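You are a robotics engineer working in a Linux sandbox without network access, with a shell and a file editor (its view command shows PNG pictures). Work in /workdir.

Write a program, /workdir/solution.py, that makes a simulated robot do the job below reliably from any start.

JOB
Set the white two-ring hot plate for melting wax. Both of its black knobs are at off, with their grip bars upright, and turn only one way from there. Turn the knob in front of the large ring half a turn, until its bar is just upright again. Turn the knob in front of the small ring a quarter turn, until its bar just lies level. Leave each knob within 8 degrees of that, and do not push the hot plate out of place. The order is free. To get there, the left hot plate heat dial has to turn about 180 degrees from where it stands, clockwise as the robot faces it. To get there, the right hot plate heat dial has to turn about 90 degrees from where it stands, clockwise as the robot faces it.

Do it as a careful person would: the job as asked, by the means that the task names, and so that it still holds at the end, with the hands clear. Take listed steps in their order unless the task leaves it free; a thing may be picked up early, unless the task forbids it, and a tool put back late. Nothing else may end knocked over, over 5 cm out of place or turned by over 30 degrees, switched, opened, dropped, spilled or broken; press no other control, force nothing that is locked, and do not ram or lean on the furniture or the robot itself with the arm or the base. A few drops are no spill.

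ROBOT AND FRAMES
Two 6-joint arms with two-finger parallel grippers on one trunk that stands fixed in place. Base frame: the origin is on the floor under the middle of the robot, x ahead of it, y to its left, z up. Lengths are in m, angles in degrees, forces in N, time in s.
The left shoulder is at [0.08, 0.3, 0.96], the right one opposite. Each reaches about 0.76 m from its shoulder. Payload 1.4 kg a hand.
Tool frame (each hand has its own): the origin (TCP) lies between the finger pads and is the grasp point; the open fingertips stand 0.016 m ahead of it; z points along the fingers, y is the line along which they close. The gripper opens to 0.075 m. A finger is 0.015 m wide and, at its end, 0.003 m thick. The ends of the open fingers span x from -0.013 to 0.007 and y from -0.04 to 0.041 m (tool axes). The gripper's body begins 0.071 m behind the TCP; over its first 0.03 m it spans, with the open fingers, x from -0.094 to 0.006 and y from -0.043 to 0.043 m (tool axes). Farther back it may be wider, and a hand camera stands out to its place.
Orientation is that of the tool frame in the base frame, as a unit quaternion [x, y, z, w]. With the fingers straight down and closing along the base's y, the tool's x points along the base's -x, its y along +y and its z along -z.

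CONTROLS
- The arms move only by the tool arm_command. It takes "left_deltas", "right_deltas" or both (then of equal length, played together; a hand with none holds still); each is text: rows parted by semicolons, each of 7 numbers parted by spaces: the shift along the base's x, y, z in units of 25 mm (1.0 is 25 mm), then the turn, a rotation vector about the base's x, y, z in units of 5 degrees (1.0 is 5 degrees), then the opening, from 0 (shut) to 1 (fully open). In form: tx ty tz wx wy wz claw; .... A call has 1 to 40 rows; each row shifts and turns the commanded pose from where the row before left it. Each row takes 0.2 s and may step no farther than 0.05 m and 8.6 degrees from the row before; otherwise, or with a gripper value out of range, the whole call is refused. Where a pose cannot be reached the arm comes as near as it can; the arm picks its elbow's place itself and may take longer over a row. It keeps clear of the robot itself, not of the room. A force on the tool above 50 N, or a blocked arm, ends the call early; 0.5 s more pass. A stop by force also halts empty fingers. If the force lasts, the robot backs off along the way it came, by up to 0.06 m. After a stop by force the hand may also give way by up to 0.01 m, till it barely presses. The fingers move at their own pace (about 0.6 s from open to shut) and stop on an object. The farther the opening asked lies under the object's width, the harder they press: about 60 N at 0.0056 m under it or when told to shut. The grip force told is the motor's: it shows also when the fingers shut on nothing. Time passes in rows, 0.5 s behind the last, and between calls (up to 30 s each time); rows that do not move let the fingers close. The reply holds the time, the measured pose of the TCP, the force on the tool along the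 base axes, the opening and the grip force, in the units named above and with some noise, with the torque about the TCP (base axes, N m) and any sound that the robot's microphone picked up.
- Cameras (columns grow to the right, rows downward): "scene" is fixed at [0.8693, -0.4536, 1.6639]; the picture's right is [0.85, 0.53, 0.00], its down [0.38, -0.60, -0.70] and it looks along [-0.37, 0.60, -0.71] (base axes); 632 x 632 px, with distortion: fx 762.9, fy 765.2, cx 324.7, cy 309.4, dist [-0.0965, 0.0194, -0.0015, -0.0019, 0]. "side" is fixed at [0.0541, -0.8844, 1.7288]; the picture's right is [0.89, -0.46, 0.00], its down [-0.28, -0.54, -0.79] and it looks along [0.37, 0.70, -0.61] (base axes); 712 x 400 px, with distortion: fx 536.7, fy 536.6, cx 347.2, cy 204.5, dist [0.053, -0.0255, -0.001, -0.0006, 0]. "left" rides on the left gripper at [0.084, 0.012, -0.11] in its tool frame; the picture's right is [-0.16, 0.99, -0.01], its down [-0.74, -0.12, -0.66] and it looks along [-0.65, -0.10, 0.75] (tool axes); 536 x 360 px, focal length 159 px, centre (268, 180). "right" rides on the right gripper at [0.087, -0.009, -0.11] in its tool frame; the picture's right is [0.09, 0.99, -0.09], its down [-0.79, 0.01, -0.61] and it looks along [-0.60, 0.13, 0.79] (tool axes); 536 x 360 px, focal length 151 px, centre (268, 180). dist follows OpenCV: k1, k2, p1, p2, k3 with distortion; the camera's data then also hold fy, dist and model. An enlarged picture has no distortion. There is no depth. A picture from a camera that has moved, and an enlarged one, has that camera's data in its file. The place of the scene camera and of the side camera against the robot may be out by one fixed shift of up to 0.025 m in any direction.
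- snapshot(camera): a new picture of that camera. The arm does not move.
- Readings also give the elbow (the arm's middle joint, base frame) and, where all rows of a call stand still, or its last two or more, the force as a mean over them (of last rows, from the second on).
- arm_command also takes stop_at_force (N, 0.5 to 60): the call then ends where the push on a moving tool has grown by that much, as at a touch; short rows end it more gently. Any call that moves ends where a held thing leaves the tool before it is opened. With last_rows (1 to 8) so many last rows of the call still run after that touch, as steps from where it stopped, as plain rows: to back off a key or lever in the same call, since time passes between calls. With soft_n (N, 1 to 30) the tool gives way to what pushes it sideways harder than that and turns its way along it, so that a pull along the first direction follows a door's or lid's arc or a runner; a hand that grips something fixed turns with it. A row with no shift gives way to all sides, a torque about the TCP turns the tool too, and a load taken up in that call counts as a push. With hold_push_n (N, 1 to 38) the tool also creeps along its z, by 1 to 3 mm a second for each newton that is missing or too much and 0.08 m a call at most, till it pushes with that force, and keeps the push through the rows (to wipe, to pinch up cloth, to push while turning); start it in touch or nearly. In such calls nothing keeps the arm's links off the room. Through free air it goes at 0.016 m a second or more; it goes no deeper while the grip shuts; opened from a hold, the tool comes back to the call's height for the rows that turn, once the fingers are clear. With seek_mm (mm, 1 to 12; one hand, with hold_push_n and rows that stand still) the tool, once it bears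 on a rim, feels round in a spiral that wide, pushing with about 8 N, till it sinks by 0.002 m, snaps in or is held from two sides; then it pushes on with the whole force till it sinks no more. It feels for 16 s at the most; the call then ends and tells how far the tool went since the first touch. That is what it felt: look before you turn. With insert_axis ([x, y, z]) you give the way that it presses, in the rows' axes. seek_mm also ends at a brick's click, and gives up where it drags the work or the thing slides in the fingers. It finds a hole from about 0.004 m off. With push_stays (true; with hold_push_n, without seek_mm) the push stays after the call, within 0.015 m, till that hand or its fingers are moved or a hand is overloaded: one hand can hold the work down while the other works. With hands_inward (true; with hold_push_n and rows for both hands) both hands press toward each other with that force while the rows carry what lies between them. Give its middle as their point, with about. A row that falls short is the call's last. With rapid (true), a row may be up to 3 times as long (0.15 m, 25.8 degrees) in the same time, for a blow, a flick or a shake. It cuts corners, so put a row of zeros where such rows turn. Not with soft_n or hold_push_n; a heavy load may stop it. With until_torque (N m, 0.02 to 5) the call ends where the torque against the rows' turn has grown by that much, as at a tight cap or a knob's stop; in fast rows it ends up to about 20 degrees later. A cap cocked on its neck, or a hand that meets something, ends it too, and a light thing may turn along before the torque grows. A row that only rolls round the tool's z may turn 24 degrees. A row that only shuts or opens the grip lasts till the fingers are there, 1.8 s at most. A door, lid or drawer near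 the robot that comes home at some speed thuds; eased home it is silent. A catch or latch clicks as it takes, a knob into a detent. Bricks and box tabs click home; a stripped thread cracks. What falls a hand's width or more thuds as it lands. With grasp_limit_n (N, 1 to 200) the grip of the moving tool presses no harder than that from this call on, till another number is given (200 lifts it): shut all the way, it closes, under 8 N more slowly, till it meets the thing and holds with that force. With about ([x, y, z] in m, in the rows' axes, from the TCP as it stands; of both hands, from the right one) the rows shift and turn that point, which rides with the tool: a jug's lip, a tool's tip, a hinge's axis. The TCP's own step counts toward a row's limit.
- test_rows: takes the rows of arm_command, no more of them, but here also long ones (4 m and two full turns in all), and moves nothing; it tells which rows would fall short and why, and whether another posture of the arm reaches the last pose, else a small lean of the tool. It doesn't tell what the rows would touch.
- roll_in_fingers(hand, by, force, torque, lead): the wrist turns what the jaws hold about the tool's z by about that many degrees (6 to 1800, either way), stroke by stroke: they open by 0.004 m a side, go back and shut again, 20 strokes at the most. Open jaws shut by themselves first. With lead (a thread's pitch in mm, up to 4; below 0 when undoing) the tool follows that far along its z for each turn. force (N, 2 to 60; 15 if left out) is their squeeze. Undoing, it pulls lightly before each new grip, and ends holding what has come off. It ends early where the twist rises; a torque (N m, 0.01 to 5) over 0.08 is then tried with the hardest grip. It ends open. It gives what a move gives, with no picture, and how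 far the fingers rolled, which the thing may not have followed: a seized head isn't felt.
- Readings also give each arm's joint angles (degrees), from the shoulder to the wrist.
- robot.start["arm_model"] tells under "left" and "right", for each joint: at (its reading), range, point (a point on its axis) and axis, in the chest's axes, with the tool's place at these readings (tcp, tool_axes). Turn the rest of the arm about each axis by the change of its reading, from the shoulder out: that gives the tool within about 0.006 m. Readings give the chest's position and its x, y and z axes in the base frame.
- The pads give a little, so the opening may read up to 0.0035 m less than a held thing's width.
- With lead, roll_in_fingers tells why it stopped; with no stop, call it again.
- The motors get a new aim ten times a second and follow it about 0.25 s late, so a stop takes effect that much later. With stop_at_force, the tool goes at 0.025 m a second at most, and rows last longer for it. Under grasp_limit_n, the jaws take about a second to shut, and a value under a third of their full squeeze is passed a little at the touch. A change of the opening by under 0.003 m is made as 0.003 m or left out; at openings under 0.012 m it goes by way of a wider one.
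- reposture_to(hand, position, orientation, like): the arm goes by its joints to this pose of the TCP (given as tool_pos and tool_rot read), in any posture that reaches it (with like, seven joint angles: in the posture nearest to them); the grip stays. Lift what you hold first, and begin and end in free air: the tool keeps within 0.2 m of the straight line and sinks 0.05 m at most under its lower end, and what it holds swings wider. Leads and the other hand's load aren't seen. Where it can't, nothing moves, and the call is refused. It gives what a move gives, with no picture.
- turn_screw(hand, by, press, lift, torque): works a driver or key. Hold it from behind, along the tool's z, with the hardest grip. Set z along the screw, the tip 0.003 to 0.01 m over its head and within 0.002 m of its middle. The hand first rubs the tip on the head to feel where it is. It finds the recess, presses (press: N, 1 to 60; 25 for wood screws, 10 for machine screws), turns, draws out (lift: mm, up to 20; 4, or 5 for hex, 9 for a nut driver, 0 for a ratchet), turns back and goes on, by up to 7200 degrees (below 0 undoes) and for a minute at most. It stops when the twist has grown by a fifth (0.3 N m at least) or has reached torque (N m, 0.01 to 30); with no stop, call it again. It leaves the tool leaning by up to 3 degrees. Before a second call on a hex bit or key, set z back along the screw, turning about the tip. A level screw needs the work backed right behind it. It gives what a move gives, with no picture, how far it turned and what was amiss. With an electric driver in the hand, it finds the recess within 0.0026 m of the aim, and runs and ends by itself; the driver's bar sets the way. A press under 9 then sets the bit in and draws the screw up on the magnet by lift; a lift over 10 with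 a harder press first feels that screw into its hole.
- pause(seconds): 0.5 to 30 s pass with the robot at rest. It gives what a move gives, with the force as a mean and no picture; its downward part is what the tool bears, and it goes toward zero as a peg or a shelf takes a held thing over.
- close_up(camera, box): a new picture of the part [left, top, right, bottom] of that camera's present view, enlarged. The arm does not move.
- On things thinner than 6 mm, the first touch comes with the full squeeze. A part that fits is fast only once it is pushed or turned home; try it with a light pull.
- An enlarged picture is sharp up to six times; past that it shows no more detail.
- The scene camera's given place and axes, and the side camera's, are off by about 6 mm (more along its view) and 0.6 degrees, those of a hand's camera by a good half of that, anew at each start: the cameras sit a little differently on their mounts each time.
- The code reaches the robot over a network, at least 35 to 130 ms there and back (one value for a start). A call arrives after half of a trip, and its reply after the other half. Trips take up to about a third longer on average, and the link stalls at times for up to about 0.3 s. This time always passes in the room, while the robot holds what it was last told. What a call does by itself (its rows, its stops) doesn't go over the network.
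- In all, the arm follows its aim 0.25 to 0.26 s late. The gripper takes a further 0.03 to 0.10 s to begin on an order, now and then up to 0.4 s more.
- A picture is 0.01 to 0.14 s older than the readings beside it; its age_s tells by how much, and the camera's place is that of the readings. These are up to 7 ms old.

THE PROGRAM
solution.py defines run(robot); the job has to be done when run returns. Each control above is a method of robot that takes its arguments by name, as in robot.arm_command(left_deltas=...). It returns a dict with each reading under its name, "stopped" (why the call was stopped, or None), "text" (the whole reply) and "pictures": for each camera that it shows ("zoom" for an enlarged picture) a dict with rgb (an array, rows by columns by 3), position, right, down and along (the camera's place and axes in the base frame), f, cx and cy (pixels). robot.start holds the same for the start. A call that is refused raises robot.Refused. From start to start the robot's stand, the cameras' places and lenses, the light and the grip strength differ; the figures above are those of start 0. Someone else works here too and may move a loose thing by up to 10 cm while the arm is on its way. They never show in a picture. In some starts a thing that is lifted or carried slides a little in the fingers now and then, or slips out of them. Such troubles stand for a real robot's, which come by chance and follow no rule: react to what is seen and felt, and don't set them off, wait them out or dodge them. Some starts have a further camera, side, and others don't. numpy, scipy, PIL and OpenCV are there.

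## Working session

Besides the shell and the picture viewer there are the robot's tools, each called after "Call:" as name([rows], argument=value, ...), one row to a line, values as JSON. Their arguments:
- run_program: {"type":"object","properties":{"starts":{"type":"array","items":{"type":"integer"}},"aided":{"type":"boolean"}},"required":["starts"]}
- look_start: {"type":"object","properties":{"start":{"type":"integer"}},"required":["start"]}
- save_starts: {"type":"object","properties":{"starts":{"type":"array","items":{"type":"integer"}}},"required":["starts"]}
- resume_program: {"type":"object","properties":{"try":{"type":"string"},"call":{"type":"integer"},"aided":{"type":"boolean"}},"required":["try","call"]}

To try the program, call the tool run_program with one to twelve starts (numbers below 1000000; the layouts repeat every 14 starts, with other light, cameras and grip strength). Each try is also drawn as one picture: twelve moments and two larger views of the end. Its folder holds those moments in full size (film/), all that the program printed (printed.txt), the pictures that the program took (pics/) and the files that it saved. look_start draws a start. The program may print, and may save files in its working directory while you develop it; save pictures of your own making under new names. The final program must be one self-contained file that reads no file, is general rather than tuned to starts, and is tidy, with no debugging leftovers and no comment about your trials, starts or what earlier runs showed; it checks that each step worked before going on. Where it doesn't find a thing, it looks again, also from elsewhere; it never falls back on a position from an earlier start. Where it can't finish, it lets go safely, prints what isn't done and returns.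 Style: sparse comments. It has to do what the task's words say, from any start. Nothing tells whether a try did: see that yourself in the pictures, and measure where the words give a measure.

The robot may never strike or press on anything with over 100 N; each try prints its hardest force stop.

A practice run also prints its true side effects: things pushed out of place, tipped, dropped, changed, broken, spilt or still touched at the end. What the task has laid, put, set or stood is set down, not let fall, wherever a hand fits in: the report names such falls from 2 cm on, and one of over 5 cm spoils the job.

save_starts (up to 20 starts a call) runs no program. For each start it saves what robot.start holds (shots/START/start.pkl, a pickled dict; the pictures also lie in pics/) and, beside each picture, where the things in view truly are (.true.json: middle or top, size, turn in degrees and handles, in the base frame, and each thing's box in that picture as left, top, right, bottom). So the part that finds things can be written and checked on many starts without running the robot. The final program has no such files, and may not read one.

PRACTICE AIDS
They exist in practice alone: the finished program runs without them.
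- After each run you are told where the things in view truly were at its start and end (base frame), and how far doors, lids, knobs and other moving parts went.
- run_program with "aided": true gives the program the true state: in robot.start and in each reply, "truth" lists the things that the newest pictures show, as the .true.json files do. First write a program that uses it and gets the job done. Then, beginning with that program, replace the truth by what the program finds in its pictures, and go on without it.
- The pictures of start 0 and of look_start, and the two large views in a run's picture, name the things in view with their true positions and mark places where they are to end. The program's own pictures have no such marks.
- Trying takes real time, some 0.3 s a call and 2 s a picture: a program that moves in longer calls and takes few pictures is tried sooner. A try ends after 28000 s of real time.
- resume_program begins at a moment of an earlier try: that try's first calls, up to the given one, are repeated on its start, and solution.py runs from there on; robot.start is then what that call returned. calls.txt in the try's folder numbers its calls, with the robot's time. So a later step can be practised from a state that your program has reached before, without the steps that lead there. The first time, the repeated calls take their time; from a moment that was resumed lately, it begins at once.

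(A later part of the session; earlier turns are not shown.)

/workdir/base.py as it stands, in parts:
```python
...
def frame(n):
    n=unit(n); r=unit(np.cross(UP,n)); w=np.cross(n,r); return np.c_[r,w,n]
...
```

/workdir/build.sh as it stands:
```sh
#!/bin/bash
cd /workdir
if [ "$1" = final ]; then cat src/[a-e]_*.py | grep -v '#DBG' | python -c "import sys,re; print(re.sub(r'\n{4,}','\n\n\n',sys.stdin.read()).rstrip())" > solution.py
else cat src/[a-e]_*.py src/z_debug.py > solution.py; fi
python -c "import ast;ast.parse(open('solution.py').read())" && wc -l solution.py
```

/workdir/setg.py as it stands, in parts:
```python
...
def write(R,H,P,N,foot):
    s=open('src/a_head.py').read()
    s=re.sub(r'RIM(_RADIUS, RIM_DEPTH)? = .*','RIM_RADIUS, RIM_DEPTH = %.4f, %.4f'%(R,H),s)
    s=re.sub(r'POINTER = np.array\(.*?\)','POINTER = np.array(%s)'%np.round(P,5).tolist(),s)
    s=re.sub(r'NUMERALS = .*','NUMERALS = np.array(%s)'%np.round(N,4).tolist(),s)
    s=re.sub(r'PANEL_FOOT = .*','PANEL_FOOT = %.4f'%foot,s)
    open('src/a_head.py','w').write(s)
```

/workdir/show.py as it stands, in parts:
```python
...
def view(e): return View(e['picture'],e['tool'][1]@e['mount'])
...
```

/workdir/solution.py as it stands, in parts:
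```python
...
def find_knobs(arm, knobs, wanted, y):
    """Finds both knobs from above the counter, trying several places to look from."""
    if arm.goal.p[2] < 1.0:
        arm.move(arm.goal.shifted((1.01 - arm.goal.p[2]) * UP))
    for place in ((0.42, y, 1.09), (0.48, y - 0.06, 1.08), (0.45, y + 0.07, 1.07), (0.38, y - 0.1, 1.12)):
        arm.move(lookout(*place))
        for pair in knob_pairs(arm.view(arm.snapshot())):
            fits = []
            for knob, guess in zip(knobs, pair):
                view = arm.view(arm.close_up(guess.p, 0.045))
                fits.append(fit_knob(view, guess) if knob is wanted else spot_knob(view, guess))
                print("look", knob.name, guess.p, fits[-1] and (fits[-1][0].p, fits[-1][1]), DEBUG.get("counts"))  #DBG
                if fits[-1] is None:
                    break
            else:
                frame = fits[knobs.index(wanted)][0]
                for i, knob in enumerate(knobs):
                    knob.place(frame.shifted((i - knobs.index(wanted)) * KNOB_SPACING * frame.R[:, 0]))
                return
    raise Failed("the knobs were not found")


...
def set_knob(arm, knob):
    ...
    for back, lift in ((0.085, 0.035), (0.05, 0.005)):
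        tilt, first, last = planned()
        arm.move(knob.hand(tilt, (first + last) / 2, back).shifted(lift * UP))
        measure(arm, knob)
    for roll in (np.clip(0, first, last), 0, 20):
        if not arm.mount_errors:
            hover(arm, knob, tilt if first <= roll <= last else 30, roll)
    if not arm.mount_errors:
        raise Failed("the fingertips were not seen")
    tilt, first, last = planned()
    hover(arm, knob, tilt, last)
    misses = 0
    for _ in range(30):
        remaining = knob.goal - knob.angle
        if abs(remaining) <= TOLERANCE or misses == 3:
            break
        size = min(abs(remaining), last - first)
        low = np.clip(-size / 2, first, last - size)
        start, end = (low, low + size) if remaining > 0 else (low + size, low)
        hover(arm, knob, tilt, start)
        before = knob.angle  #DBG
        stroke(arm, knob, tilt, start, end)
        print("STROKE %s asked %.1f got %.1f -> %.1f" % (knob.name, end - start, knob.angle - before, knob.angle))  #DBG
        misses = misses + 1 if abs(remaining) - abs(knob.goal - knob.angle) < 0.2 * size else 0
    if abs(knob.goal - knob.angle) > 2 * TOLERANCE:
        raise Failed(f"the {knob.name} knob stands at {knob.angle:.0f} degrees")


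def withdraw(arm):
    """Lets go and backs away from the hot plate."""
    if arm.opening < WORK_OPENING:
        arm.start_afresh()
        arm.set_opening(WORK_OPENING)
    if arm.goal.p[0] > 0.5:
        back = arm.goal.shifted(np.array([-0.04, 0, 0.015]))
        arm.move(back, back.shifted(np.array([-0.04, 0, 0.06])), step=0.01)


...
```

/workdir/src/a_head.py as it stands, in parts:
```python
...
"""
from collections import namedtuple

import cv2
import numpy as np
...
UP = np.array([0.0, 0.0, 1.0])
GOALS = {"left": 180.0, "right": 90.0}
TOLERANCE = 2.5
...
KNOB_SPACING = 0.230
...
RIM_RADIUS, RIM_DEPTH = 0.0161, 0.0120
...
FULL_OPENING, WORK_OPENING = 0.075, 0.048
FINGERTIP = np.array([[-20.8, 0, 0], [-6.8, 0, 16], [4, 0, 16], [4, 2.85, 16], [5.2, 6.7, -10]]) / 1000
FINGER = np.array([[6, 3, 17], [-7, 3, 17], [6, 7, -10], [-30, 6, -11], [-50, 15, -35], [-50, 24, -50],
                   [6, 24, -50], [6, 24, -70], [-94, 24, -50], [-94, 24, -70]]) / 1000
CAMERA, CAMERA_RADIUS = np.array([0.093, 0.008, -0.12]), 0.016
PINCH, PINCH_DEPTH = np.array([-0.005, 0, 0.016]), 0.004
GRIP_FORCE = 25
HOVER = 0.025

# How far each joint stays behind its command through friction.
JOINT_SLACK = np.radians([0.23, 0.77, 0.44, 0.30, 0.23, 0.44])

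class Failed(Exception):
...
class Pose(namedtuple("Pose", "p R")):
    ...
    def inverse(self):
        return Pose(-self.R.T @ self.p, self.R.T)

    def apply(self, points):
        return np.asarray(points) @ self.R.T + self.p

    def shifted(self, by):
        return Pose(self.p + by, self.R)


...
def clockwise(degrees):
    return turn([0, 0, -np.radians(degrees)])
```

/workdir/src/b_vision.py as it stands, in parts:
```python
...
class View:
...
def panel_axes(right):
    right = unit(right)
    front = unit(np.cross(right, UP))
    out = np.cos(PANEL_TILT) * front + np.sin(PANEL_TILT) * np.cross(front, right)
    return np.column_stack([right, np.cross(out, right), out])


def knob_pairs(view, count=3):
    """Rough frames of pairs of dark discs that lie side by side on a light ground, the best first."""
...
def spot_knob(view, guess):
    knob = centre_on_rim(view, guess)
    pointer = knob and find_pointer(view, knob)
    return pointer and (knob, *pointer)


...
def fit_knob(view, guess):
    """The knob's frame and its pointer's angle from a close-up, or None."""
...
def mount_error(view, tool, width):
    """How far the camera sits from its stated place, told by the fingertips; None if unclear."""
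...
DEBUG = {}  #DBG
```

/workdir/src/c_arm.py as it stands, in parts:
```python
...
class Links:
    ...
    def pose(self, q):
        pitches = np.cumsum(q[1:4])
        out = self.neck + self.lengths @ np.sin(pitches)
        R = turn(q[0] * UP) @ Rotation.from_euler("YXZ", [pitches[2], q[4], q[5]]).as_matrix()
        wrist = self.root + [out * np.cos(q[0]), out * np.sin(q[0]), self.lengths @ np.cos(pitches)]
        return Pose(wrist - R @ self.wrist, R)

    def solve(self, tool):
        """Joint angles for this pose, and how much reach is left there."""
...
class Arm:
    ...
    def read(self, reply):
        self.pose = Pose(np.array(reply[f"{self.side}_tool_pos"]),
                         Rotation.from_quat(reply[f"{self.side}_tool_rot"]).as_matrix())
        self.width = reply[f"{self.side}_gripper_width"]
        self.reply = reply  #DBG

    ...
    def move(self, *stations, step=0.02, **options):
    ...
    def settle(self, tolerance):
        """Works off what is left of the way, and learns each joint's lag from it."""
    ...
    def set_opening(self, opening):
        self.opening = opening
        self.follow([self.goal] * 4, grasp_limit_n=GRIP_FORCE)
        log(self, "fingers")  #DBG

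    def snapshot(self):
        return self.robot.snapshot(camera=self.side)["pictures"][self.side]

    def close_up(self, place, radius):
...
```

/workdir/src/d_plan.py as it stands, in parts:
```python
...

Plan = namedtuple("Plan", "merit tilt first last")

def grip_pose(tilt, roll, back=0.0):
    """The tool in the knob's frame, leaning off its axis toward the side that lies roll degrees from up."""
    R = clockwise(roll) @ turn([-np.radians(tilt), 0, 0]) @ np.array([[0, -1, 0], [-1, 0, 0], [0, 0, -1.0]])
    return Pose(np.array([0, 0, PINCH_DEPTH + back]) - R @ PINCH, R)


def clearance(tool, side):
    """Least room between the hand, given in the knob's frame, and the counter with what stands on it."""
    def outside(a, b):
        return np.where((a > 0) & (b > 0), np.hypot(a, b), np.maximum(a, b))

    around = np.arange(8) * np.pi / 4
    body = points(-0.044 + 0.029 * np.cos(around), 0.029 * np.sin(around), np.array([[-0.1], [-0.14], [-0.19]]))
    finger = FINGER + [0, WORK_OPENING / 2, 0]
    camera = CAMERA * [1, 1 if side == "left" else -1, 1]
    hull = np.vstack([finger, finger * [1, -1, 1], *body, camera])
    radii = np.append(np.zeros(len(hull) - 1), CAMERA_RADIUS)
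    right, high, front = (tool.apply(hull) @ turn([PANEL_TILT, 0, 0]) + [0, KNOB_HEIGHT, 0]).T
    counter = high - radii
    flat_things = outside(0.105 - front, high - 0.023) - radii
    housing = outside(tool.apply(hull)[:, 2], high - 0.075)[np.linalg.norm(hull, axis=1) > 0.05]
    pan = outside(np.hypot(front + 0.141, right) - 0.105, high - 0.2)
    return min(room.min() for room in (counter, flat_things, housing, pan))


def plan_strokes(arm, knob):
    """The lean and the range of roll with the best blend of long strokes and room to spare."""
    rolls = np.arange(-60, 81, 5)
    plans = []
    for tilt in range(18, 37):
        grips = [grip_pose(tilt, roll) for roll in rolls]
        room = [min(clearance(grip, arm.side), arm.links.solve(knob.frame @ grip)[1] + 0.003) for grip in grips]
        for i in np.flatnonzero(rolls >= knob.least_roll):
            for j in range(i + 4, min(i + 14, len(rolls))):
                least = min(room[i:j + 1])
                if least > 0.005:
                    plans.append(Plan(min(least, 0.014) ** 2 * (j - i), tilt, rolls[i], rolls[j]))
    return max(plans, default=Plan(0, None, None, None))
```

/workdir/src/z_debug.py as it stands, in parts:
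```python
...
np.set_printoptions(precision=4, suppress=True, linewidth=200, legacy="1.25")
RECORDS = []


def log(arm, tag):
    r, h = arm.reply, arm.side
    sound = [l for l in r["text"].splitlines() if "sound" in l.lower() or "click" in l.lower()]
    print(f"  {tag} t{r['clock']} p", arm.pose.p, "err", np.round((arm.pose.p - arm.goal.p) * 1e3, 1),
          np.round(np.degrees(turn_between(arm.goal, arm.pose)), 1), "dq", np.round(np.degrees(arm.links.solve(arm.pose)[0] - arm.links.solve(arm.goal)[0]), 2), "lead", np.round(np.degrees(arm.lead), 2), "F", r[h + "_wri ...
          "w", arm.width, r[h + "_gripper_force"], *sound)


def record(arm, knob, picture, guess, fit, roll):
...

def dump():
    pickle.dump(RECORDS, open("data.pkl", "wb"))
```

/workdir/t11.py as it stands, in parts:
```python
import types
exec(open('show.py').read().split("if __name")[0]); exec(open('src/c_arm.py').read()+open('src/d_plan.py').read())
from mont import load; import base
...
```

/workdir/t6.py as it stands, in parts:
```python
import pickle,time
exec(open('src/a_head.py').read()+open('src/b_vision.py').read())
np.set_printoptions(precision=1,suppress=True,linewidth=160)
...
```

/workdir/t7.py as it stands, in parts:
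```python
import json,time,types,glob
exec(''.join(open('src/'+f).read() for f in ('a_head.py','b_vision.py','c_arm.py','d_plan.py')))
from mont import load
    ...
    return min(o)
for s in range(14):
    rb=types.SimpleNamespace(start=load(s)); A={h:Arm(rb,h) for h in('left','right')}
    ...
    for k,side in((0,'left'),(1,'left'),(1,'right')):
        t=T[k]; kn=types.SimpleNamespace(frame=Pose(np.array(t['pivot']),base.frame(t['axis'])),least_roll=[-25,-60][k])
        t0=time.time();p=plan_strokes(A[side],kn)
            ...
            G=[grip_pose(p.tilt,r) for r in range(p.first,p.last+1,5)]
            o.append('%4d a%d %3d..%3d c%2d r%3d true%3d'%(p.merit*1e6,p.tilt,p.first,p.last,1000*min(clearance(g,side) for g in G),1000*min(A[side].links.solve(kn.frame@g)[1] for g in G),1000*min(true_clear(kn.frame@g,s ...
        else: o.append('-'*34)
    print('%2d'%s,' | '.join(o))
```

```bash
cd /workdir && python - <<'E'
s=open('src/a_head.py').read()
s=s.replace("PINCH, PINCH_DEPTH = np.array([-0.005, 0, 0.016]), 0.004\n","PINCH = np.array([-0.005, 0, 0.016])\n")
s=s.replace("GRIP_FORCE = 25\nHOVER = 0.025\n",'''GRIP_FORCE = 25

# The pinch point's distance from the panel, and the further way back that clears the rim and the bar.
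PINCH_DEPTH, OFF_RIM, OFF_BAR = 0.005, 0.010, 0.025
''')
open('src/a_head.py','w').write(s)
s=open('src/d_plan.py').read()
s=s.replace('"merit tilt first last"','"merit tilt first last back"')
s=s.replace("outside(0.105 - front","outside(0.112 - front")
a=s.index("def plan_strokes")
s=s[:a]+'''def plan_strokes(arm, knob):
    """The lean and the range of roll with the best blend of long strokes and room to spare."""
    rolls = np.arange(knob.least_roll, 81, 5)
    plans = [Plan(0, 0, 0, 0, 0)]
    for tilt in range(14, 35):
        reach = [arm.links.solve(knob.hand(tilt, roll))[1] for roll in rolls]
        held, off_rim, off_bar = ([clearance(grip_pose(tilt, roll, back), arm.side) for roll in rolls]
                                  for back in (0, OFF_RIM, OFF_BAR))
        room = np.min([reach, held, off_rim], axis=0)
        for i in range(len(rolls)):
            for j in range(i + 3, min(i + 14, len(rolls))):
                least = min(room[i:j + 1].min(), 0.014)
                if least > 0.004:
                    back = OFF_BAR if min(off_bar[i:j + 1]) > 0.008 else OFF_RIM
                    plans.append(Plan(least ** 1.5 * (j - i - 1), tilt, rolls[i], rolls[j], back))
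    return max(plans, key=lambda plan: (plan.merit, plan.tilt, -abs(plan.first + plan.last)))
'''
open('src/d_plan.py','w').write(s)
E
cat > src/e_task.py <<'E'


# ---------------------------------------------------------------- the job

class Knob:
    def __init__(self, name):
        self.name, self.goal = name, GOALS[name]
        self.least_roll = -25 if name == "left" else -60  # keeps the wrist off the wall beside the hot plate
        self.frame = self.angle = None
        self.sightings = []

    def place(self, frame, roll=None):
        """The arm misreads its pose, so the knob seems to lie elsewhere for each roll of the hand."""
        moved = roll is None or np.linalg.norm(frame.p - self.seen_from(roll).p) > 0.015
        others = [] if moved else [s for s in self.sightings if abs(s[0] - roll) > 12]
        self.sightings = [] if roll is None else others[-1:] + [(roll, *frame.p)]
        self.frame = frame

    def seen_from(self, roll):
        if roll is None or not self.sightings:
            return self.frame
        rolls, *coordinates = np.transpose(sorted(self.sightings))
        return Pose(np.array([np.interp(roll, rolls, c) for c in coordinates]), self.frame.R)

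    def hand(self, tilt, roll, back=0.0):
        return self.seen_from(roll) @ grip_pose(tilt, roll, back)

    def arc(self, tilt, start, end, back, step):
        return [self.hand(tilt, roll, back) for roll in np.linspace(start, end, int(abs(end - start) / step) + 2)]


def lookout(x, y, z):
    return Pose(np.array([x, y, z]), panel_axes(np.array([0, -1.0, 0])) @ grip_pose(30, 0).R)


def find_knobs(arm, knobs, wanted):
    """Finds both knobs from above the counter, trying several places to look from."""
    y = 0.22 if wanted is knobs[0] or wanted.frame is None else wanted.frame.p[1] + 0.05
    if arm.goal.p[2] < 1.0:
        arm.move(arm.goal.shifted((1.01 - arm.goal.p[2]) * UP))
    index = knobs.index(wanted)
    for place in ((0.42, y, 1.09), (0.48, y - 0.06, 1.08), (0.45, y + 0.06, 1.07), (0.38, y - 0.1, 1.12)):
        arm.move(lookout(*place))
        for pair in knob_pairs(arm.view(arm.snapshot())):
            own, other = pair[index], pair[1 - index]
            fit = fit_knob(arm.view(arm.close_up(own.p, 0.045)), own)
            print("look", wanted.name, own.p, fit and (fit[0].p, fit[1]), DEBUG.get("counts"))  #DBG
            if fit and spot_knob(arm.view(arm.close_up(other.p, 0.045)), other):
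                for i, knob in enumerate(knobs):
                    knob.place(fit[0].shifted((i - index) * KNOB_SPACING * fit[0].R[:, 0]))
                return
    raise Failed("the knobs were not found")


def measure(arm, knob, roll=None):
    """Reads the knob's place and angle in a close-up."""
    guess = knob.seen_from(roll)
    for radius in (0.04, 0.06):
        picture = arm.close_up(guess.apply([0, 0, RIM_DEPTH]), radius)
        if roll is not None and len(arm.mount_errors) < 5:
            error = mount_error(View(picture), arm.pose, arm.width)
            print("  mount", error is not None, DEBUG["shift"] * 1000, DEBUG["matched"])  #DBG
            if error is not None:
                arm.mount_errors.append(error)
        fit = fit_knob(arm.view(picture), guess)
        record(arm, knob, picture, guess, fit, roll)  #DBG
        if fit:
            knob.place(fit[0], roll)
            knob.angle = fit[1]
            return
    raise Failed("the knob was lost from sight")


def line_up(arm, knob, tilt, roll, back, tolerance):
    """Moves to a pose on the knob's axis until the camera shows the fingers to be there."""
    for _ in range(5):
        arm.move(knob.hand(tilt, roll, back), step=0.002 + back / 4)
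        arm.settle(tolerance * 2 / 3)
        measure(arm, knob, roll)
        error = knob.frame.inverse().apply(arm.pose.apply(PINCH)) - [0, 0, PINCH_DEPTH + back]
        if (abs(error @ clockwise(roll)) < tolerance * np.array([1, 1, 0.7])).all():
            return
    raise Failed("the fingers could not be lined up with the knob")


def approach(arm, knob):
    """Comes up to the knob in steps, looking at each, and ends at the first roll of the returned plan."""
    def planned():
        plan = plan_strokes(arm, knob)
        print("plan", arm.side, plan)  #DBG
        if not plan.merit:
            raise Failed("the knob is out of reach")
        return plan

    arm.opening = WORK_OPENING
    for back, lift in ((0.09, 0.05), (0.05, 0.015)):
        plan = planned()
        roll = np.clip(0, plan.first, plan.last)
        arm.move(knob.hand(plan.tilt, roll, back).shifted(lift * UP))
        measure(arm, knob)
    for tilt, roll in ((plan.tilt, roll), (28, 30), (29, 10)):
        if not arm.mount_errors:
            line_up(arm, knob, tilt, roll, OFF_BAR, 0.005)
    if not arm.mount_errors:
        raise Failed("the fingertips were not seen")
    plan = planned()
    arm.move(knob.hand(plan.tilt, plan.last, OFF_BAR).shifted((OFF_BAR - plan.back) * UP))
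    measure(arm, knob, plan.last)
    line_up(arm, knob, plan.tilt, plan.first, OFF_BAR, 0.005)
    return plan


def stroke(arm, knob, tilt, start, end):
    line_up(arm, knob, tilt, start, OFF_RIM, 0.005)
    line_up(arm, knob, tilt, start, 0.0, 0.003)
    arm.set_opening(0)
    if abs(arm.width - 2 * RIM_RADIUS) > 0.004:
        raise Failed("the fingers missed the rim")
    arm.move(*knob.arc(tilt, start, end, 0.0, 2.5))
    arm.set_opening(WORK_OPENING)
    measure(arm, knob, end)


def set_knob(arm, knob):
    _, tilt, first, last, back = approach(arm, knob)
    roll, misses = first, 0
    for _ in range(25):
        remaining = knob.goal - knob.angle
        if abs(remaining) <= TOLERANCE or misses == 3:
            break
        size = min(abs(remaining), last - first)
        low = np.clip(-size / 2, first, last - size)
        start, end = (low, low + size) if remaining > 0 else (low + size, low)
        arm.move(*knob.arc(tilt, roll, start, back, 4), step=0.006)
        before = knob.angle  #DBG
        stroke(arm, knob, tilt, start, end)
        print("STROKE %s asked %.1f got %.1f -> %.1f" % (knob.name, end - start, knob.angle - before, knob.angle))  #DBG
        roll = end
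        misses = misses + 1 if abs(remaining) - abs(knob.goal - knob.angle) < 0.2 * size else 0
    rest = np.clip(0, first, last)
    arm.move(*knob.arc(tilt, roll, rest, back, 4), knob.hand(tilt, rest, OFF_BAR), step=0.006)
    measure(arm, knob, rest)
    if abs(knob.goal - knob.angle) > 2 * TOLERANCE:
        raise Failed(f"the knob stands at {knob.angle:.0f} degrees")


def withdraw(arm):
    """Lets go and backs away from the hot plate."""
    if arm.opening < WORK_OPENING:
        arm.set_opening(WORK_OPENING)
    if arm.goal.p[0] > 0.5:
        back = arm.goal.shifted(np.array([-0.025, 0, 0.01]))
        arm.move(back, back.shifted(np.array([-0.06, 0, 0.07])), step=0.01)


def run(robot):
    arms = [Arm(robot, side) for side in ("left", "right")]
    knobs = [Knob(name) for name in GOALS]
    arm = arms[0]
    for knob in knobs:
        try:
            if knob.frame is not None and plan_strokes(arms[1], knob).merit > 3 * plan_strokes(arm, knob).merit:
                arm.move(lookout(0.4, 0.28, 1.09))
                arm = arms[1]
            find_knobs(arm, knobs, knob)
            set_knob(arm, knob)
        except Failed as failure:
            print(failure)
        withdraw(arm)
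    dump()  #DBG
E
python - <<'E'
s=open('/workdir/t7.py').read()
s=s.replace("'d_plan.py'","'d_plan.py','e_task.py'").replace("kn=types.SimpleNamespace(frame=Pose(np.array(t['pivot']),base.frame(t['axis'])),least_roll=[-25,-60][k])","kn=Knob(['left','right'][k]); kn.place(Pose(np.array(t['pivot'])+[dx,0,0],base.frame(t['axis'])))")
s=s.replace("for s in range(14):","for s,dx in [(0,0.01),(0,0.02),(0,0.03),(9,0.015),(10,0.015),(12,0.015)]+[(s,0) for s in range(14)]:").replace("'%4d a%d","'%d %4d a%d").replace("(p.merit*1e6,","(p.back*1e3,p.merit*1e5,").replace("print('%2d'%s,' | '.join(o))","print('%2d'%s,' | '.join(o),dx,'%.1f'%(time.time()-t0))")
open('/workdir/t7.py','w').write(s)
E
python t7.py
```

```text
 0 10  218 a19  50.. 80 c 7 r  8 true 11 | ---------------------------------- | 10  394 a28  55.. 80 c10 r  9 true 63 0.01 0.2
 0 10  148 a18  55.. 80 c 9 r  5 true 18 | ---------------------------------- | 10  271 a27  60.. 80 c10 r  9 true 62 0.02 0.2
 0 10  104 a15  55.. 80 c 4 r  4 true 25 | ---------------------------------- | 10  151 a25  65.. 80 c10 r  9 true 59 0.03 0.2
 9 25 1987 a31 -25.. 40 c17 r 15 true 17 | 25  487 a30 -60..-40 c14 r 13 true 44 | 10  644 a29  45.. 80 c10 r 12 true 57 0.015 0.2
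10 10 1442 a28   5.. 70 c11 r 13 true 12 | 25  333 a28 -60..-40 c10 r 12 true 16 | 10  769 a30  40.. 80 c10 r 10 true 22 0.015 0.2
12 25 1987 a32 -25.. 40 c18 r 14 true 20 | 25  559 a29 -60..-35 c12 r 14 true 18 | 10  690 a28  40.. 80 c10 r 10 true  7 0.015 0.2
 0 10  315 a21  45.. 80 c 7 r  8 true  8 | ---------------------------------- | 10  493 a28  50.. 80 c10 r 11 true 63 0 0.2
 1 25 1987 a34 -25.. 40 c18 r 38 true 25 | 25 1987 a31 -50.. 15 c15 r 15 true 22 | ---------------------------------- 0 0.2
 2 25 1987 a34 -25.. 40 c18 r 63 true 25 | 25 1656 a31 -60.. -5 c14 r 15 true 22 | 10  899 a32  40.. 75 c13 r 13 true  4 0 0.2
 3 25 1987 a34 -25.. 40 c18 r 64 true 25 | 25 1987 a30 -60..  5 c14 r 16 true 53 | 10  831 a31  40.. 75 c13 r 14 true 63 0 0.2
 4 25 1987 a34 -25.. 40 c18 r 24 true 26 | 25  993 a30 -60..-25 c14 r 16 true 20 | 10 1499 a32  20.. 75 c13 r 16 true 25 0 0.2
 5 25 1987 a34 -25.. 40 c18 r 42 true 25 | 25 1325 a30 -60..-15 c14 r 14 true 19 | 10 1349 a32  25.. 75 c13 r 14 true 24 0 0.2
 6 25 1987 a34 -25.. 40 c18 r 40 true 25 | 25 1987 a31 -55.. 10 c15 r 16 true 51 | ---------------------------------- 0 0.2
 7 25 1987 a34 -25.. 40 c18 r 83 true 26 | 25 1987 a31 -50.. 15 c15 r 16 true 36 | 10 1395 a31  20.. 70 c14 r 14 true 37 0 0.2
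 8 25 1987 a34 -25.. 40 c18 r 41 true 26 | 25 1325 a31 -60..-15 c14 r 15 true 23 | 10 1226 a31  25.. 75 c13 r 12 true 17 0 0.2
 9 25 1987 a34 -25.. 40 c18 r 16 true 25 | 25  671 a29 -60..-30 c12 r 14 true 39 | 10  831 a31  40.. 75 c13 r 12 true 46 0 0.2
10 25 1987 a31 -25.. 40 c17 r 14 true 18 | 25  559 a29 -60..-35 c12 r 15 true 18 | 10  902 a31  35.. 80 c10 r 11 true 23 0 0.2
11 25 1987 a34 -25.. 40 c18 r 55 true 25 | 25 1822 a30 -60..  0 c14 r 17 true 19 | 10 1349 a32  25.. 75 c13 r 14 true 24 0 0.2
12 25 1987 a34 -25.. 40 c18 r 19 true 26 | 25  828 a30 -60..-30 c14 r 16 true 20 | 10  899 a32  40.. 75 c13 r 13 true  2 0 0.2
13 25 1987 a34 -25.. 40 c18 r 21 true 25 | 25  993 a30 -60..-25 c14 r 14 true 19 | 10 1199 a32  30.. 75 c13 r 18 true 24 0 0.2
```

```bash
cd /workdir && ./build.sh && cat >> solution.py <<'E'

def run(robot):
    global log
    log = lambda *a: None
    arm = Arm(robot, "left"); knobs = [Knob(n) for n in GOALS]; knob = knobs[0]
    find_knobs(arm, knobs, knob)
    plan = approach(arm, knob)
    arm.move(*knob.arc(plan.tilt, plan.first, 0, OFF_BAR, 4))
    line_up(arm, knob, 31, 0, OFF_RIM, 0.005)
    line_up(arm, knob, 31, 0, 0, 0.003)
    K = knob.frame; out = []
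    for back in np.arange(-1.5, -10, -1.5) / 1000:
        arm.move(K @ grip_pose(31, 0, back), step=0.001)
        measure(arm, knob, 0)
        out.append("aim %.1f read %.1f seen %.1f F %s" % (5 + back * 1e3, 1e3 * K.inverse().apply(arm.pose.apply(PINCH))[2], 1e3 * knob.frame.inverse().apply(arm.pose.apply(PINCH))[2], arm.reply["left_wrist_force"]))
    withdraw(arm)
    print(" " * 1700); print(np.median(arm.mount_errors, axis=0), *out, sep="\n")
E
```

```text
701 solution.py
```

Call:
run_program(starts=[9,3,4], aided=true)

```text
start 9: the program ran to its end; ended at 41 s after 35 calls; force stops 0; side effects: none; picture: runs/011_start9/film.png
truly, at the start (base frame, m): left hot plate heat dial middle [0.687, 0.247, 0.947], turned to 210.0 degrees (shut 210.0, open 0.0); right hot plate heat dial middle [0.683, 0.017, 0.947], turned to 210.0 degrees (shut 210.0, open 0.0); kettle base cord middle [0.497, 0.386, 0.935]; kettle base middle [0.498, 0.198, 0.915], turned -91.0 degrees; trivet middle [0.503, -0.122, 0.913], turned -140.0 degrees; kettle base plug middle [0.502, 0.438, 1.054], turned -1.0 degrees; kettle switch middle [0.387, -0.603, 0.926], turned to -0.0 degrees (shut 0.0, open 14.0); kettle middle [0.484, -0.581, 1.002], turned -91.0 degrees; top craft drawer unit drawer middle [0.589, 0.149, 0.77], slid to 0.0 (shut 0.0, open 0.475); kitchen scale tare button middle [0.653, -0.265, 0.923], slid to -0.0 (shut 0.0, open 0.002); kettle lid middle [0.485, -0.553, 1.103], turned to -0.0 degrees (shut 0.0, open 82.0); scallop shell middle [0.653, -0.461, 0.914], turned -87.0 degrees; left glassware cupboard door middle [0.383, -0.311, 0.485], turned to 0.0 degrees (shut 0.0, open 94.0); cockle shell middle [0.643, -0.531,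 0.915], turned -75.0 degrees; second craft drawer unit drawer middle [0.589, 0.149, 0.618], slid to 0.0 (shut 0.0, open 0.475); whelk shell middle [0.716, -0.46, 0.92], turned -52.0 degrees
truly, at the end (base frame, m): left hot plate heat dial middle [0.687, 0.247, 0.947], turned to 210.0 degrees (shut 210.0, open 0.0); right hot plate heat dial middle [0.683, 0.017, 0.947], turned to 210.0 degrees (shut 210.0, open 0.0); kettle base middle [0.498, 0.198, 0.915], turned -91.0 degrees; kettle base cord middle [0.497, 0.386, 0.935]; kettle base plug middle [0.502, 0.438, 1.054], turned -1.0 degrees; melting pan middle [0.917, 0.243, 1.046], turned -1.0 degrees; hot plate middle [0.826, 0.13, 0.946], turned -91.0 degrees; trivet middle [0.503, -0.122, 0.913], turned -140.0 degrees; top craft drawer unit drawer middle [0.589, 0.149, 0.77], slid to 0.0 (shut 0.0, open 0.475); kettle switch middle [0.387, -0.603, 0.926], turned to -0.0 degrees (shut 0.0, open 14.0); wax pouring pitcher middle [0.829, -0.006, 1.052], turned -91.0 degrees; kettle middle [0.484, -0.581, 1.002], turned -91.0 degrees; kitchen scale tare button middle [0.653, -0.265, 0.923], slid to -0.0 (shut 0.0, open 0.002); kettle lid middle [0.485, -0.553, 1.103], turned to -0.0 degrees (shut 0.0, open 82.0); scallop shell middle [0.653, -0.461, 0.914], turned -87.0 degrees; hot plate cord middle [0.989, 0.252, 0.923]
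truly, parts that move: left hot plate heat dial turns from 210 (shut) to 0 (open) degrees: 210 at the start, 210 to 210 on the way, 210 at the end; right hot plate heat dial turns from 210 (shut) to 0 (open) degrees: 210 at the start, 210 to 210 on the way, 210 at the end; kettle switch turns from 0 (shut) to 14 (open) degrees: -0 at the start, -0 to -0 on the way, -0 at the end; top craft drawer unit drawer slides from 0 (shut) to 475 (open) mm: 0 at the start, 0 to 0 on the way, 0 at the end; kitchen scale tare button slides from 0 (shut) to 2 (open) mm: -0 at the start, -0 to -0 on the way, -0 at the end; kettle lid turns from 0 (shut) to 82 (open) degrees: -0 at the start, -0 to -0 on the way, -0 at the end; left glassware cupboard door turns from 0 (shut) to 94 (open) degrees: 0 at the start, 0 to 0 on the way, 0 at the end; second craft drawer unit drawer slides from 0 (shut) to 475 (open) mm: 0 at the start, 0 to 0 on the way, 0 at the end
.   0. ] pinch [ 0.4 -1.6  3.2] (43, 23, 29, 6)
  SEEN 10 left roll 0 angle -0.4 moved [ 0.  -0.2  0.1] [ 0.   0.1 -0. ] pinch [ 0.1 -2.8  3. ] (42, 23, 29, 6)
  SEEN 11 left roll 0 angle -0.3 moved [ 0.2 -0.1 -0.2] [-0.4 -0.1  0. ] pinch [-0.1 -5.3  3.3] (43, 23, 29, 6)
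  SEEN 12 left roll 0 angle -0.3 moved [-0.2 -0.1  0.1] [0.1 0.  0. ] pinch [ 0.6 -6.1  3. ] (43, 23, 29, 6)
  SEEN 13 left roll 0 angle -0.4 moved [-0.1 -0.1 -0.2] [0.2 0.1 0. ] pinch [ 0.7 -6.7  3.2] (43, 23, 29, 6)
                                                                                                                                                                                                                                                                                                                                                                                                                                                                                                                                                                                                                                                                                                                                                                                                                                                                                                                                                                                                                                                                                                                                                                                                                                                                                                                                                                                                                                                                                                                                                                                                                                                                                                                                                                    
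[-0.0051 -0.0032  0.01  ]
aim 3.5 read 3.5 seen 3.6 F [-6.7, 1.3, -1.4]
aim 2.0 read 3.2 seen 3.2 F [-0.7, -0.3, -0.4]
aim 0.5 read 3.1 seen 3.0 F [-7.8, 0.9, -1.9]
aim -1.0 read 3.3 seen 3.3 F [-9.8, -0.3, -1.9]
aim -2.5 read 3.1 seen 3.0 F [-9.8, 0.1, -1.6]
aim -4.0 read 3.1 seen 3.2 F [-11.0, -0.2, -1.8]

start 3: the program ran to its end; ended at 38 s after 34 calls; force stops 0; side effects: none; picture: runs/011_start3/film.png
truly, at the start (base frame, m): left hot plate heat dial middle [0.632, 0.309, 0.96], turned to 210.0 degrees (shut 210.0, open 0.0); right hot plate heat dial middle [0.642, 0.079, 0.96], turned to 210.0 degrees (shut 210.0, open 0.0); kettle base middle [0.446, 0.249, 0.928], turned -88.0 degrees; kettle base cord middle [0.434, 0.436, 0.948]; kettle base plug middle [0.436, 0.489, 1.067], turned 2.0 degrees; kettle middle [0.48, -0.53, 1.015], turned -88.0 degrees; kettle lid middle [0.48, -0.502, 1.115], turned to -0.0 degrees (shut 0.0, open 82.0); top craft drawer unit drawer middle [0.54, 0.205, 0.783], slid to 0.0 (shut 0.0, open 0.475); trivet middle [0.422, -0.074, 0.926], turned -65.0 degrees; cockle shell middle [0.636, -0.472, 0.928], turned -72.0 degrees; whelk shell middle [0.639, -0.518, 0.93], turned 67.0 degrees; scallop shell middle [0.641, -0.409, 0.926], turned -83.0 degrees; kitchen scale tare button middle [0.595, -0.235, 0.936], slid to -0.0 (shut 0.0, open 0.002); scallop shell middle [0.656, -0.57, 0.926], turned -132.0 degrees
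truly, at the end (base frame, m): left hot plate heat dial middle [0.632, 0.309, 0.96], turned to 210.0 degrees (shut 210.0, open 0.0); right hot plate heat dial middle [0.642, 0.079, 0.96], turned to 210.0 degrees (shut 210.0, open 0.0); kettle base middle [0.446, 0.249, 0.928], turned -88.0 degrees; kettle base cord middle [0.434, 0.436, 0.948]; kettle base plug middle [0.436, 0.489, 1.067], turned 2.0 degrees; kettle middle [0.48, -0.53, 1.015], turned -88.0 degrees; melting pan middle [0.861, 0.319, 1.058], turned 2.0 degrees; kettle lid middle [0.48, -0.502, 1.115], turned to -0.0 degrees (shut 0.0, open 82.0); hot plate middle [0.778, 0.2, 0.959], turned -88.0 degrees; top craft drawer unit drawer middle [0.54, 0.205, 0.783], slid to 0.0 (shut 0.0, open 0.475); wax pouring pitcher middle [0.79, 0.065, 1.065], turned -88.0 degrees; hot plate cord middle [0.933, 0.332, 0.936]; scallop shell middle [0.641, -0.409, 0.926], turned -83.0 degrees; trivet middle [0.422, -0.074, 0.926], turned -65.0 degrees; kitchen scale tare button middle [0.595, -0.235, 0.936], slid to -0.0 (shut 0.0, open 0.002); second craft drawer unit drawer middle [0.54, 0.205, 0.631], slid to 0.0 (shut 0.0, open 0.475)
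truly, parts that move: left hot plate heat dial turns from 210 (shut) to 0 (open) degrees: 210 at the start, 210 to 210 on the way, 210 at the end; right hot plate heat dial turns from 210 (shut) to 0 (open) degrees: 210 at the start, 210 to 210 on the way, 210 at the end; kettle lid turns from 0 (shut) to 82 (open) degrees: -0 at the start, -0 to -0 on the way, -0 at the end; top craft drawer unit drawer slides from 0 (shut) to 475 (open) mm: 0 at the start, 0 to 0 on the way, 0 at the end; kitchen scale tare button slides from 0 (shut) to 2 (open) mm: -0 at the start, -0 to -0 on the way, -0 at the end; second craft drawer unit drawer slides from 0 (shut) to 475 (open) mm: 0 at the start, 0 to 0 on the way, 0 at the end
0.  0.] pinch [-1.   3.3  3.2] (41, 23, 22, 6)
  SEEN 9 left roll 0 angle -0.0 moved [-0.2  0.2  0.3] [-0.2  0.1 -0. ] pinch [-0.  -0.8  3.2] (41, 23, 23, 6)
  SEEN 10 left roll 0 angle -0.0 moved [-1.5 -0.5 -0.2] [-0.2  0.1 -0.1] pinch [-0.4 -2.4  3.2] (38, 23, 23, 6)
  SEEN 11 left roll 0 angle -0.1 moved [-0.3  0.  -0.1] [ 0.2  0.1 -0. ] pinch [-0.2 -3.1  3.3] (39, 23, 23, 6)
  SEEN 12 left roll 0 angle -0.1 moved [-0.6  0.1  0. ] [-0.1  0.1 -0. ] pinch [ 0.2 -4.8  2.9] (38, 23, 23, 6)
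                                                                                                                                                                                                                                                                                                                                                                                                                                                                                                                                                                                                                                                                                                                                                                                                                                                                                                                                                                                                                                                                                                                                                                                                                                                                                                                                                                                                                                                                                                                                                                                                                                                                                                                                                                    
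[-0.0041  0.0002  0.0006]
aim 3.5 read 3.6 seen 3.3 F [-4.1, 0.4, -0.3]
aim 2.0 read 3.3 seen 3.2 F [-3.9, 0.8, 0.9]
aim 0.5 read 3.6 seen 3.2 F [0.8, 1.0, 0.4]
aim -1.0 read 3.4 seen 3.2 F [-6.2, -1.0, -1.5]
aim -2.5 read 3.4 seen 3.3 F [-7.6, -0.9, -1.4]
aim -4.0 read 3.0 seen 2.9 F [-7.3, -0.6, -0.5]

start 4: the program ran to its end; ended at 42 s after 39 calls; force stops 0; side effects: none; picture: runs/011_start4/film.png
truly, at the start (base frame, m): left hot plate heat dial middle [0.671, 0.209, 0.956], turned to 210.0 degrees (shut 210.0, open 0.0); right hot plate heat dial middle [0.646, -0.02, 0.956], turned to 210.0 degrees (shut 210.0, open 0.0); kettle switch middle [0.295, -0.611, 0.935], turned to -0.0 degrees (shut 0.0, open 14.0); kettle lid middle [0.397, -0.569, 1.112], turned to -0.0 degrees (shut 0.0, open 82.0); kettle middle [0.394, -0.597, 1.011], turned -96.0 degrees; kettle base cord middle [0.494, 0.365, 0.944]; kettle base plug middle [0.505, 0.416, 1.063], turned -6.0 degrees; kettle base middle [0.478, 0.178, 0.925], turned -96.0 degrees; scallop shell middle [0.577, -0.495, 0.923], turned -92.0 degrees; whelk shell middle [0.557, -0.612, 0.926], turned 58.0 degrees; trivet middle [0.436, -0.044, 0.922], turned -75.0 degrees; kitchen scale tare button middle [0.581, -0.304, 0.932], slid to -0.0 (shut 0.0, open 0.002); top craft drawer unit drawer middle [0.565, 0.12, 0.779], slid to 0.0 (shut 0.0, open 0.475); whelk shell middle [0.635, -0.498, 0.929], turned -57.0 degrees; scallop shell middle [0.628, -0.555, 0.922], turned 147.0 degrees; wooden shell tray middle [0.621, -0.59, 0.922], turned -96.0 degrees
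truly, at the end (base frame, m): left hot plate heat dial middle [0.671, 0.209, 0.956], turned to 210.0 degrees (shut 210.0, open 0.0); right hot plate heat dial middle [0.646, -0.02, 0.956], turned to 210.0 degrees (shut 210.0, open 0.0); kettle base middle [0.478, 0.178, 0.925], turned -96.0 degrees; kettle switch middle [0.295, -0.611, 0.935], turned to -0.0 degrees (shut 0.0, open 14.0); kettle lid middle [0.397, -0.569, 1.112], turned to -0.0 degrees (shut 0.0, open 82.0); kettle base cord middle [0.494, 0.365, 0.944]; kettle middle [0.394, -0.597, 1.011], turned -96.0 degrees; kettle base plug middle [0.505, 0.416, 1.063], turned -6.0 degrees; melting pan middle [0.899, 0.184, 1.055], turned -6.0 degrees; hot plate middle [0.799, 0.079, 0.956], turned -96.0 degrees; top craft drawer unit drawer middle [0.565, 0.12, 0.779], slid to 0.0 (shut 0.0, open 0.475); trivet middle [0.436, -0.044, 0.922], turned -75.0 degrees; wax pouring pitcher middle [0.79, -0.056, 1.061], turned -96.0 degrees; scallop shell middle [0.577, -0.495, 0.923], turned -92.0 degrees; whelk shell middle [0.557, -0.612, 0.926], turned 58.0 degrees; kitchen scale tare button middle [0.581, -0.304, 0.932], slid to -0.0 (shut 0.0, open 0.002)
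truly, parts that move: left hot plate heat dial turns from 210 (shut) to 0 (open) degrees: 210 at the start, 210 to 210 on the way, 210 at the end; right hot plate heat dial turns from 210 (shut) to 0 (open) degrees: 210 at the start, 210 to 210 on the way, 210 at the end; kettle switch turns from 0 (shut) to 14 (open) degrees: -0 at the start, -0 to -0 on the way, -0 at the end; kettle lid turns from 0 (shut) to 82 (open) degrees: -0 at the start, -0 to -0 on the way, -0 at the end; kitchen scale tare button slides from 0 (shut) to 2 (open) mm: -0 at the start, -0 to -0 on the way, -0 at the end; top craft drawer unit drawer slides from 0 (shut) to 475 (open) mm: 0 at the start, 0 to 0 on the way, 0 at the end; second craft drawer unit drawer slides from 0 (shut) to 475 (open) mm: 0 at the start, 0 to 0 on the way, 0 at the end
 0. ] pinch [-0.8 -3.2  3.1] (37, 23, 29, 6)
  SEEN 10 left roll 0 angle -0.1 moved [-0.   0.1 -0.1] [-0.2  0.  -0. ] pinch [-1.1 -5.2  2.9] (39, 23, 29, 6)
  SEEN 11 left roll 0 angle -0.2 moved [-0.5  0.1 -0. ] [ 0.3  0.  -0. ] pinch [-1.1 -7.2  3. ] (42, 23, 29, 6)
  SEEN 12 left roll 0 angle -0.3 moved [-0.5 -0.  -0. ] [-0.3  0.1  0. ] pinch [-0.8 -9.2  2.9] (42, 23, 29, 6)
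  SEEN 13 left roll 0 angle -0.3 moved [ 0.1  0.1 -0.2] [ 0.1 -0.  -0. ] pinch [-1.1 -9.6  3.1] (42, 23, 29, 6)
                                                                                                                                                                                                                                                                                                                                                                                                                                                                                                                                                                                                                                                                                                                                                                                                                                                                                                                                                                                                                                                                                                                                                                                                                                                                                                                                                                                                                                                                                                                                                                                                                                                                                                                                                                    
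[-0.0044 -0.0035  0.0048]
aim 3.5 read 4.3 seen 4.2 F [-13.4, 2.3, -3.2]
aim 2.0 read 3.2 seen 3.1 F [-8.0, 2.4, -1.8]
aim 0.5 read 2.9 seen 2.9 F [-8.8, 1.3, -0.8]
aim -1.0 read 3.0 seen 3.0 F [-8.9, 1.1, -1.6]
aim -2.5 read 2.9 seen 2.9 F [-9.4, 1.1, -1.2]
aim -4.0 read 2.8 seen 3.1 F [-8.6, 1.8, -1.3]
```

```bash
cd /workdir && python - <<'E'
s=open('src/a_head.py').read()
s=s.replace("PINCH = np.array([-0.005, 0, 0.016])","PINCH = np.array([-0.007, 0, 0.016])").replace("= 0.005, 0.010, 0.025","= 0.0055, 0.010, 0.025").replace("[-7, 3, 17]","[-12, 3, 16]")
s=s.replace("from collections import namedtuple\n","from collections import namedtuple\nfrom contextlib import suppress\n")
open('src/a_head.py','w').write(s)
s=open('src/e_task.py').read()
a=s.index("def withdraw(")
s=s[:a]+'''def withdraw(arm):
    """Lets go and backs away from the hot plate."""
    if arm.opening < WORK_OPENING:
        arm.set_opening(WORK_OPENING)
    if arm.goal.p[0] > 0.5:
        clear = arm.goal.shifted([-0.012, 0, 0.003])
        arm.move(clear, clear.shifted([-0.016, 0, 0.012]), step=0.005)
        arm.move(arm.goal.shifted([-0.07, 0, 0.07]))


def choose_arm(arms, knob):
    """The left arm, unless the right one reaches the knob far better."""
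    left, right = arms
    if knob.frame is not None and plan_strokes(right, knob).merit > 3 * plan_strokes(left, knob).merit:
        return right
    return left


def run(robot):
    arms = [Arm(robot, side) for side in ("left", "right")]
    knobs = [Knob(name) for name in GOALS]
    arm = arms[0]
    for knob in knobs:
        for _ in range(4):
            try:
                chosen = choose_arm(arms, knob)
                if chosen is not arm:
                    arm.move(lookout(0.4, arm.links.root[1], 1.09))
                    arm = chosen
                find_knobs(arm, knobs, knob)
                set_knob(arm, knob)
                print(f"The {knob.name} knob is turned by {knob.angle:.0f} degrees.")
                break
            except (Failed, robot.Refused) as failure:
                trouble = failure
                print("TROUBLE", failure)  #DBG
            finally:
                with suppress(Failed, robot.Refused):
                    withdraw(arm)
        else:
            print(f"The {knob.name} knob is not set: {trouble}.")
    dump()  #DBG
'''
open('src/e_task.py','w').write(s)
s=open('src/z_debug.py').read()
s=s.replace('''RECORDS = []
''','''RECORDS = []
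LINES = []
_print = print


def print(*a):
    line = " ".join(map(str, a))
    LINES.append(line)
    if line.startswith(("The ", "TROUBLE", "  NOFIT")):
        _print(line)
''').replace('''def dump():
''','''def dump():
    open("log.txt", "w").write("\\n".join(LINES) + "\\n")
''')
open('src/z_debug.py','w').write(s)
E
./build.sh
```

```text
730 solution.py
```

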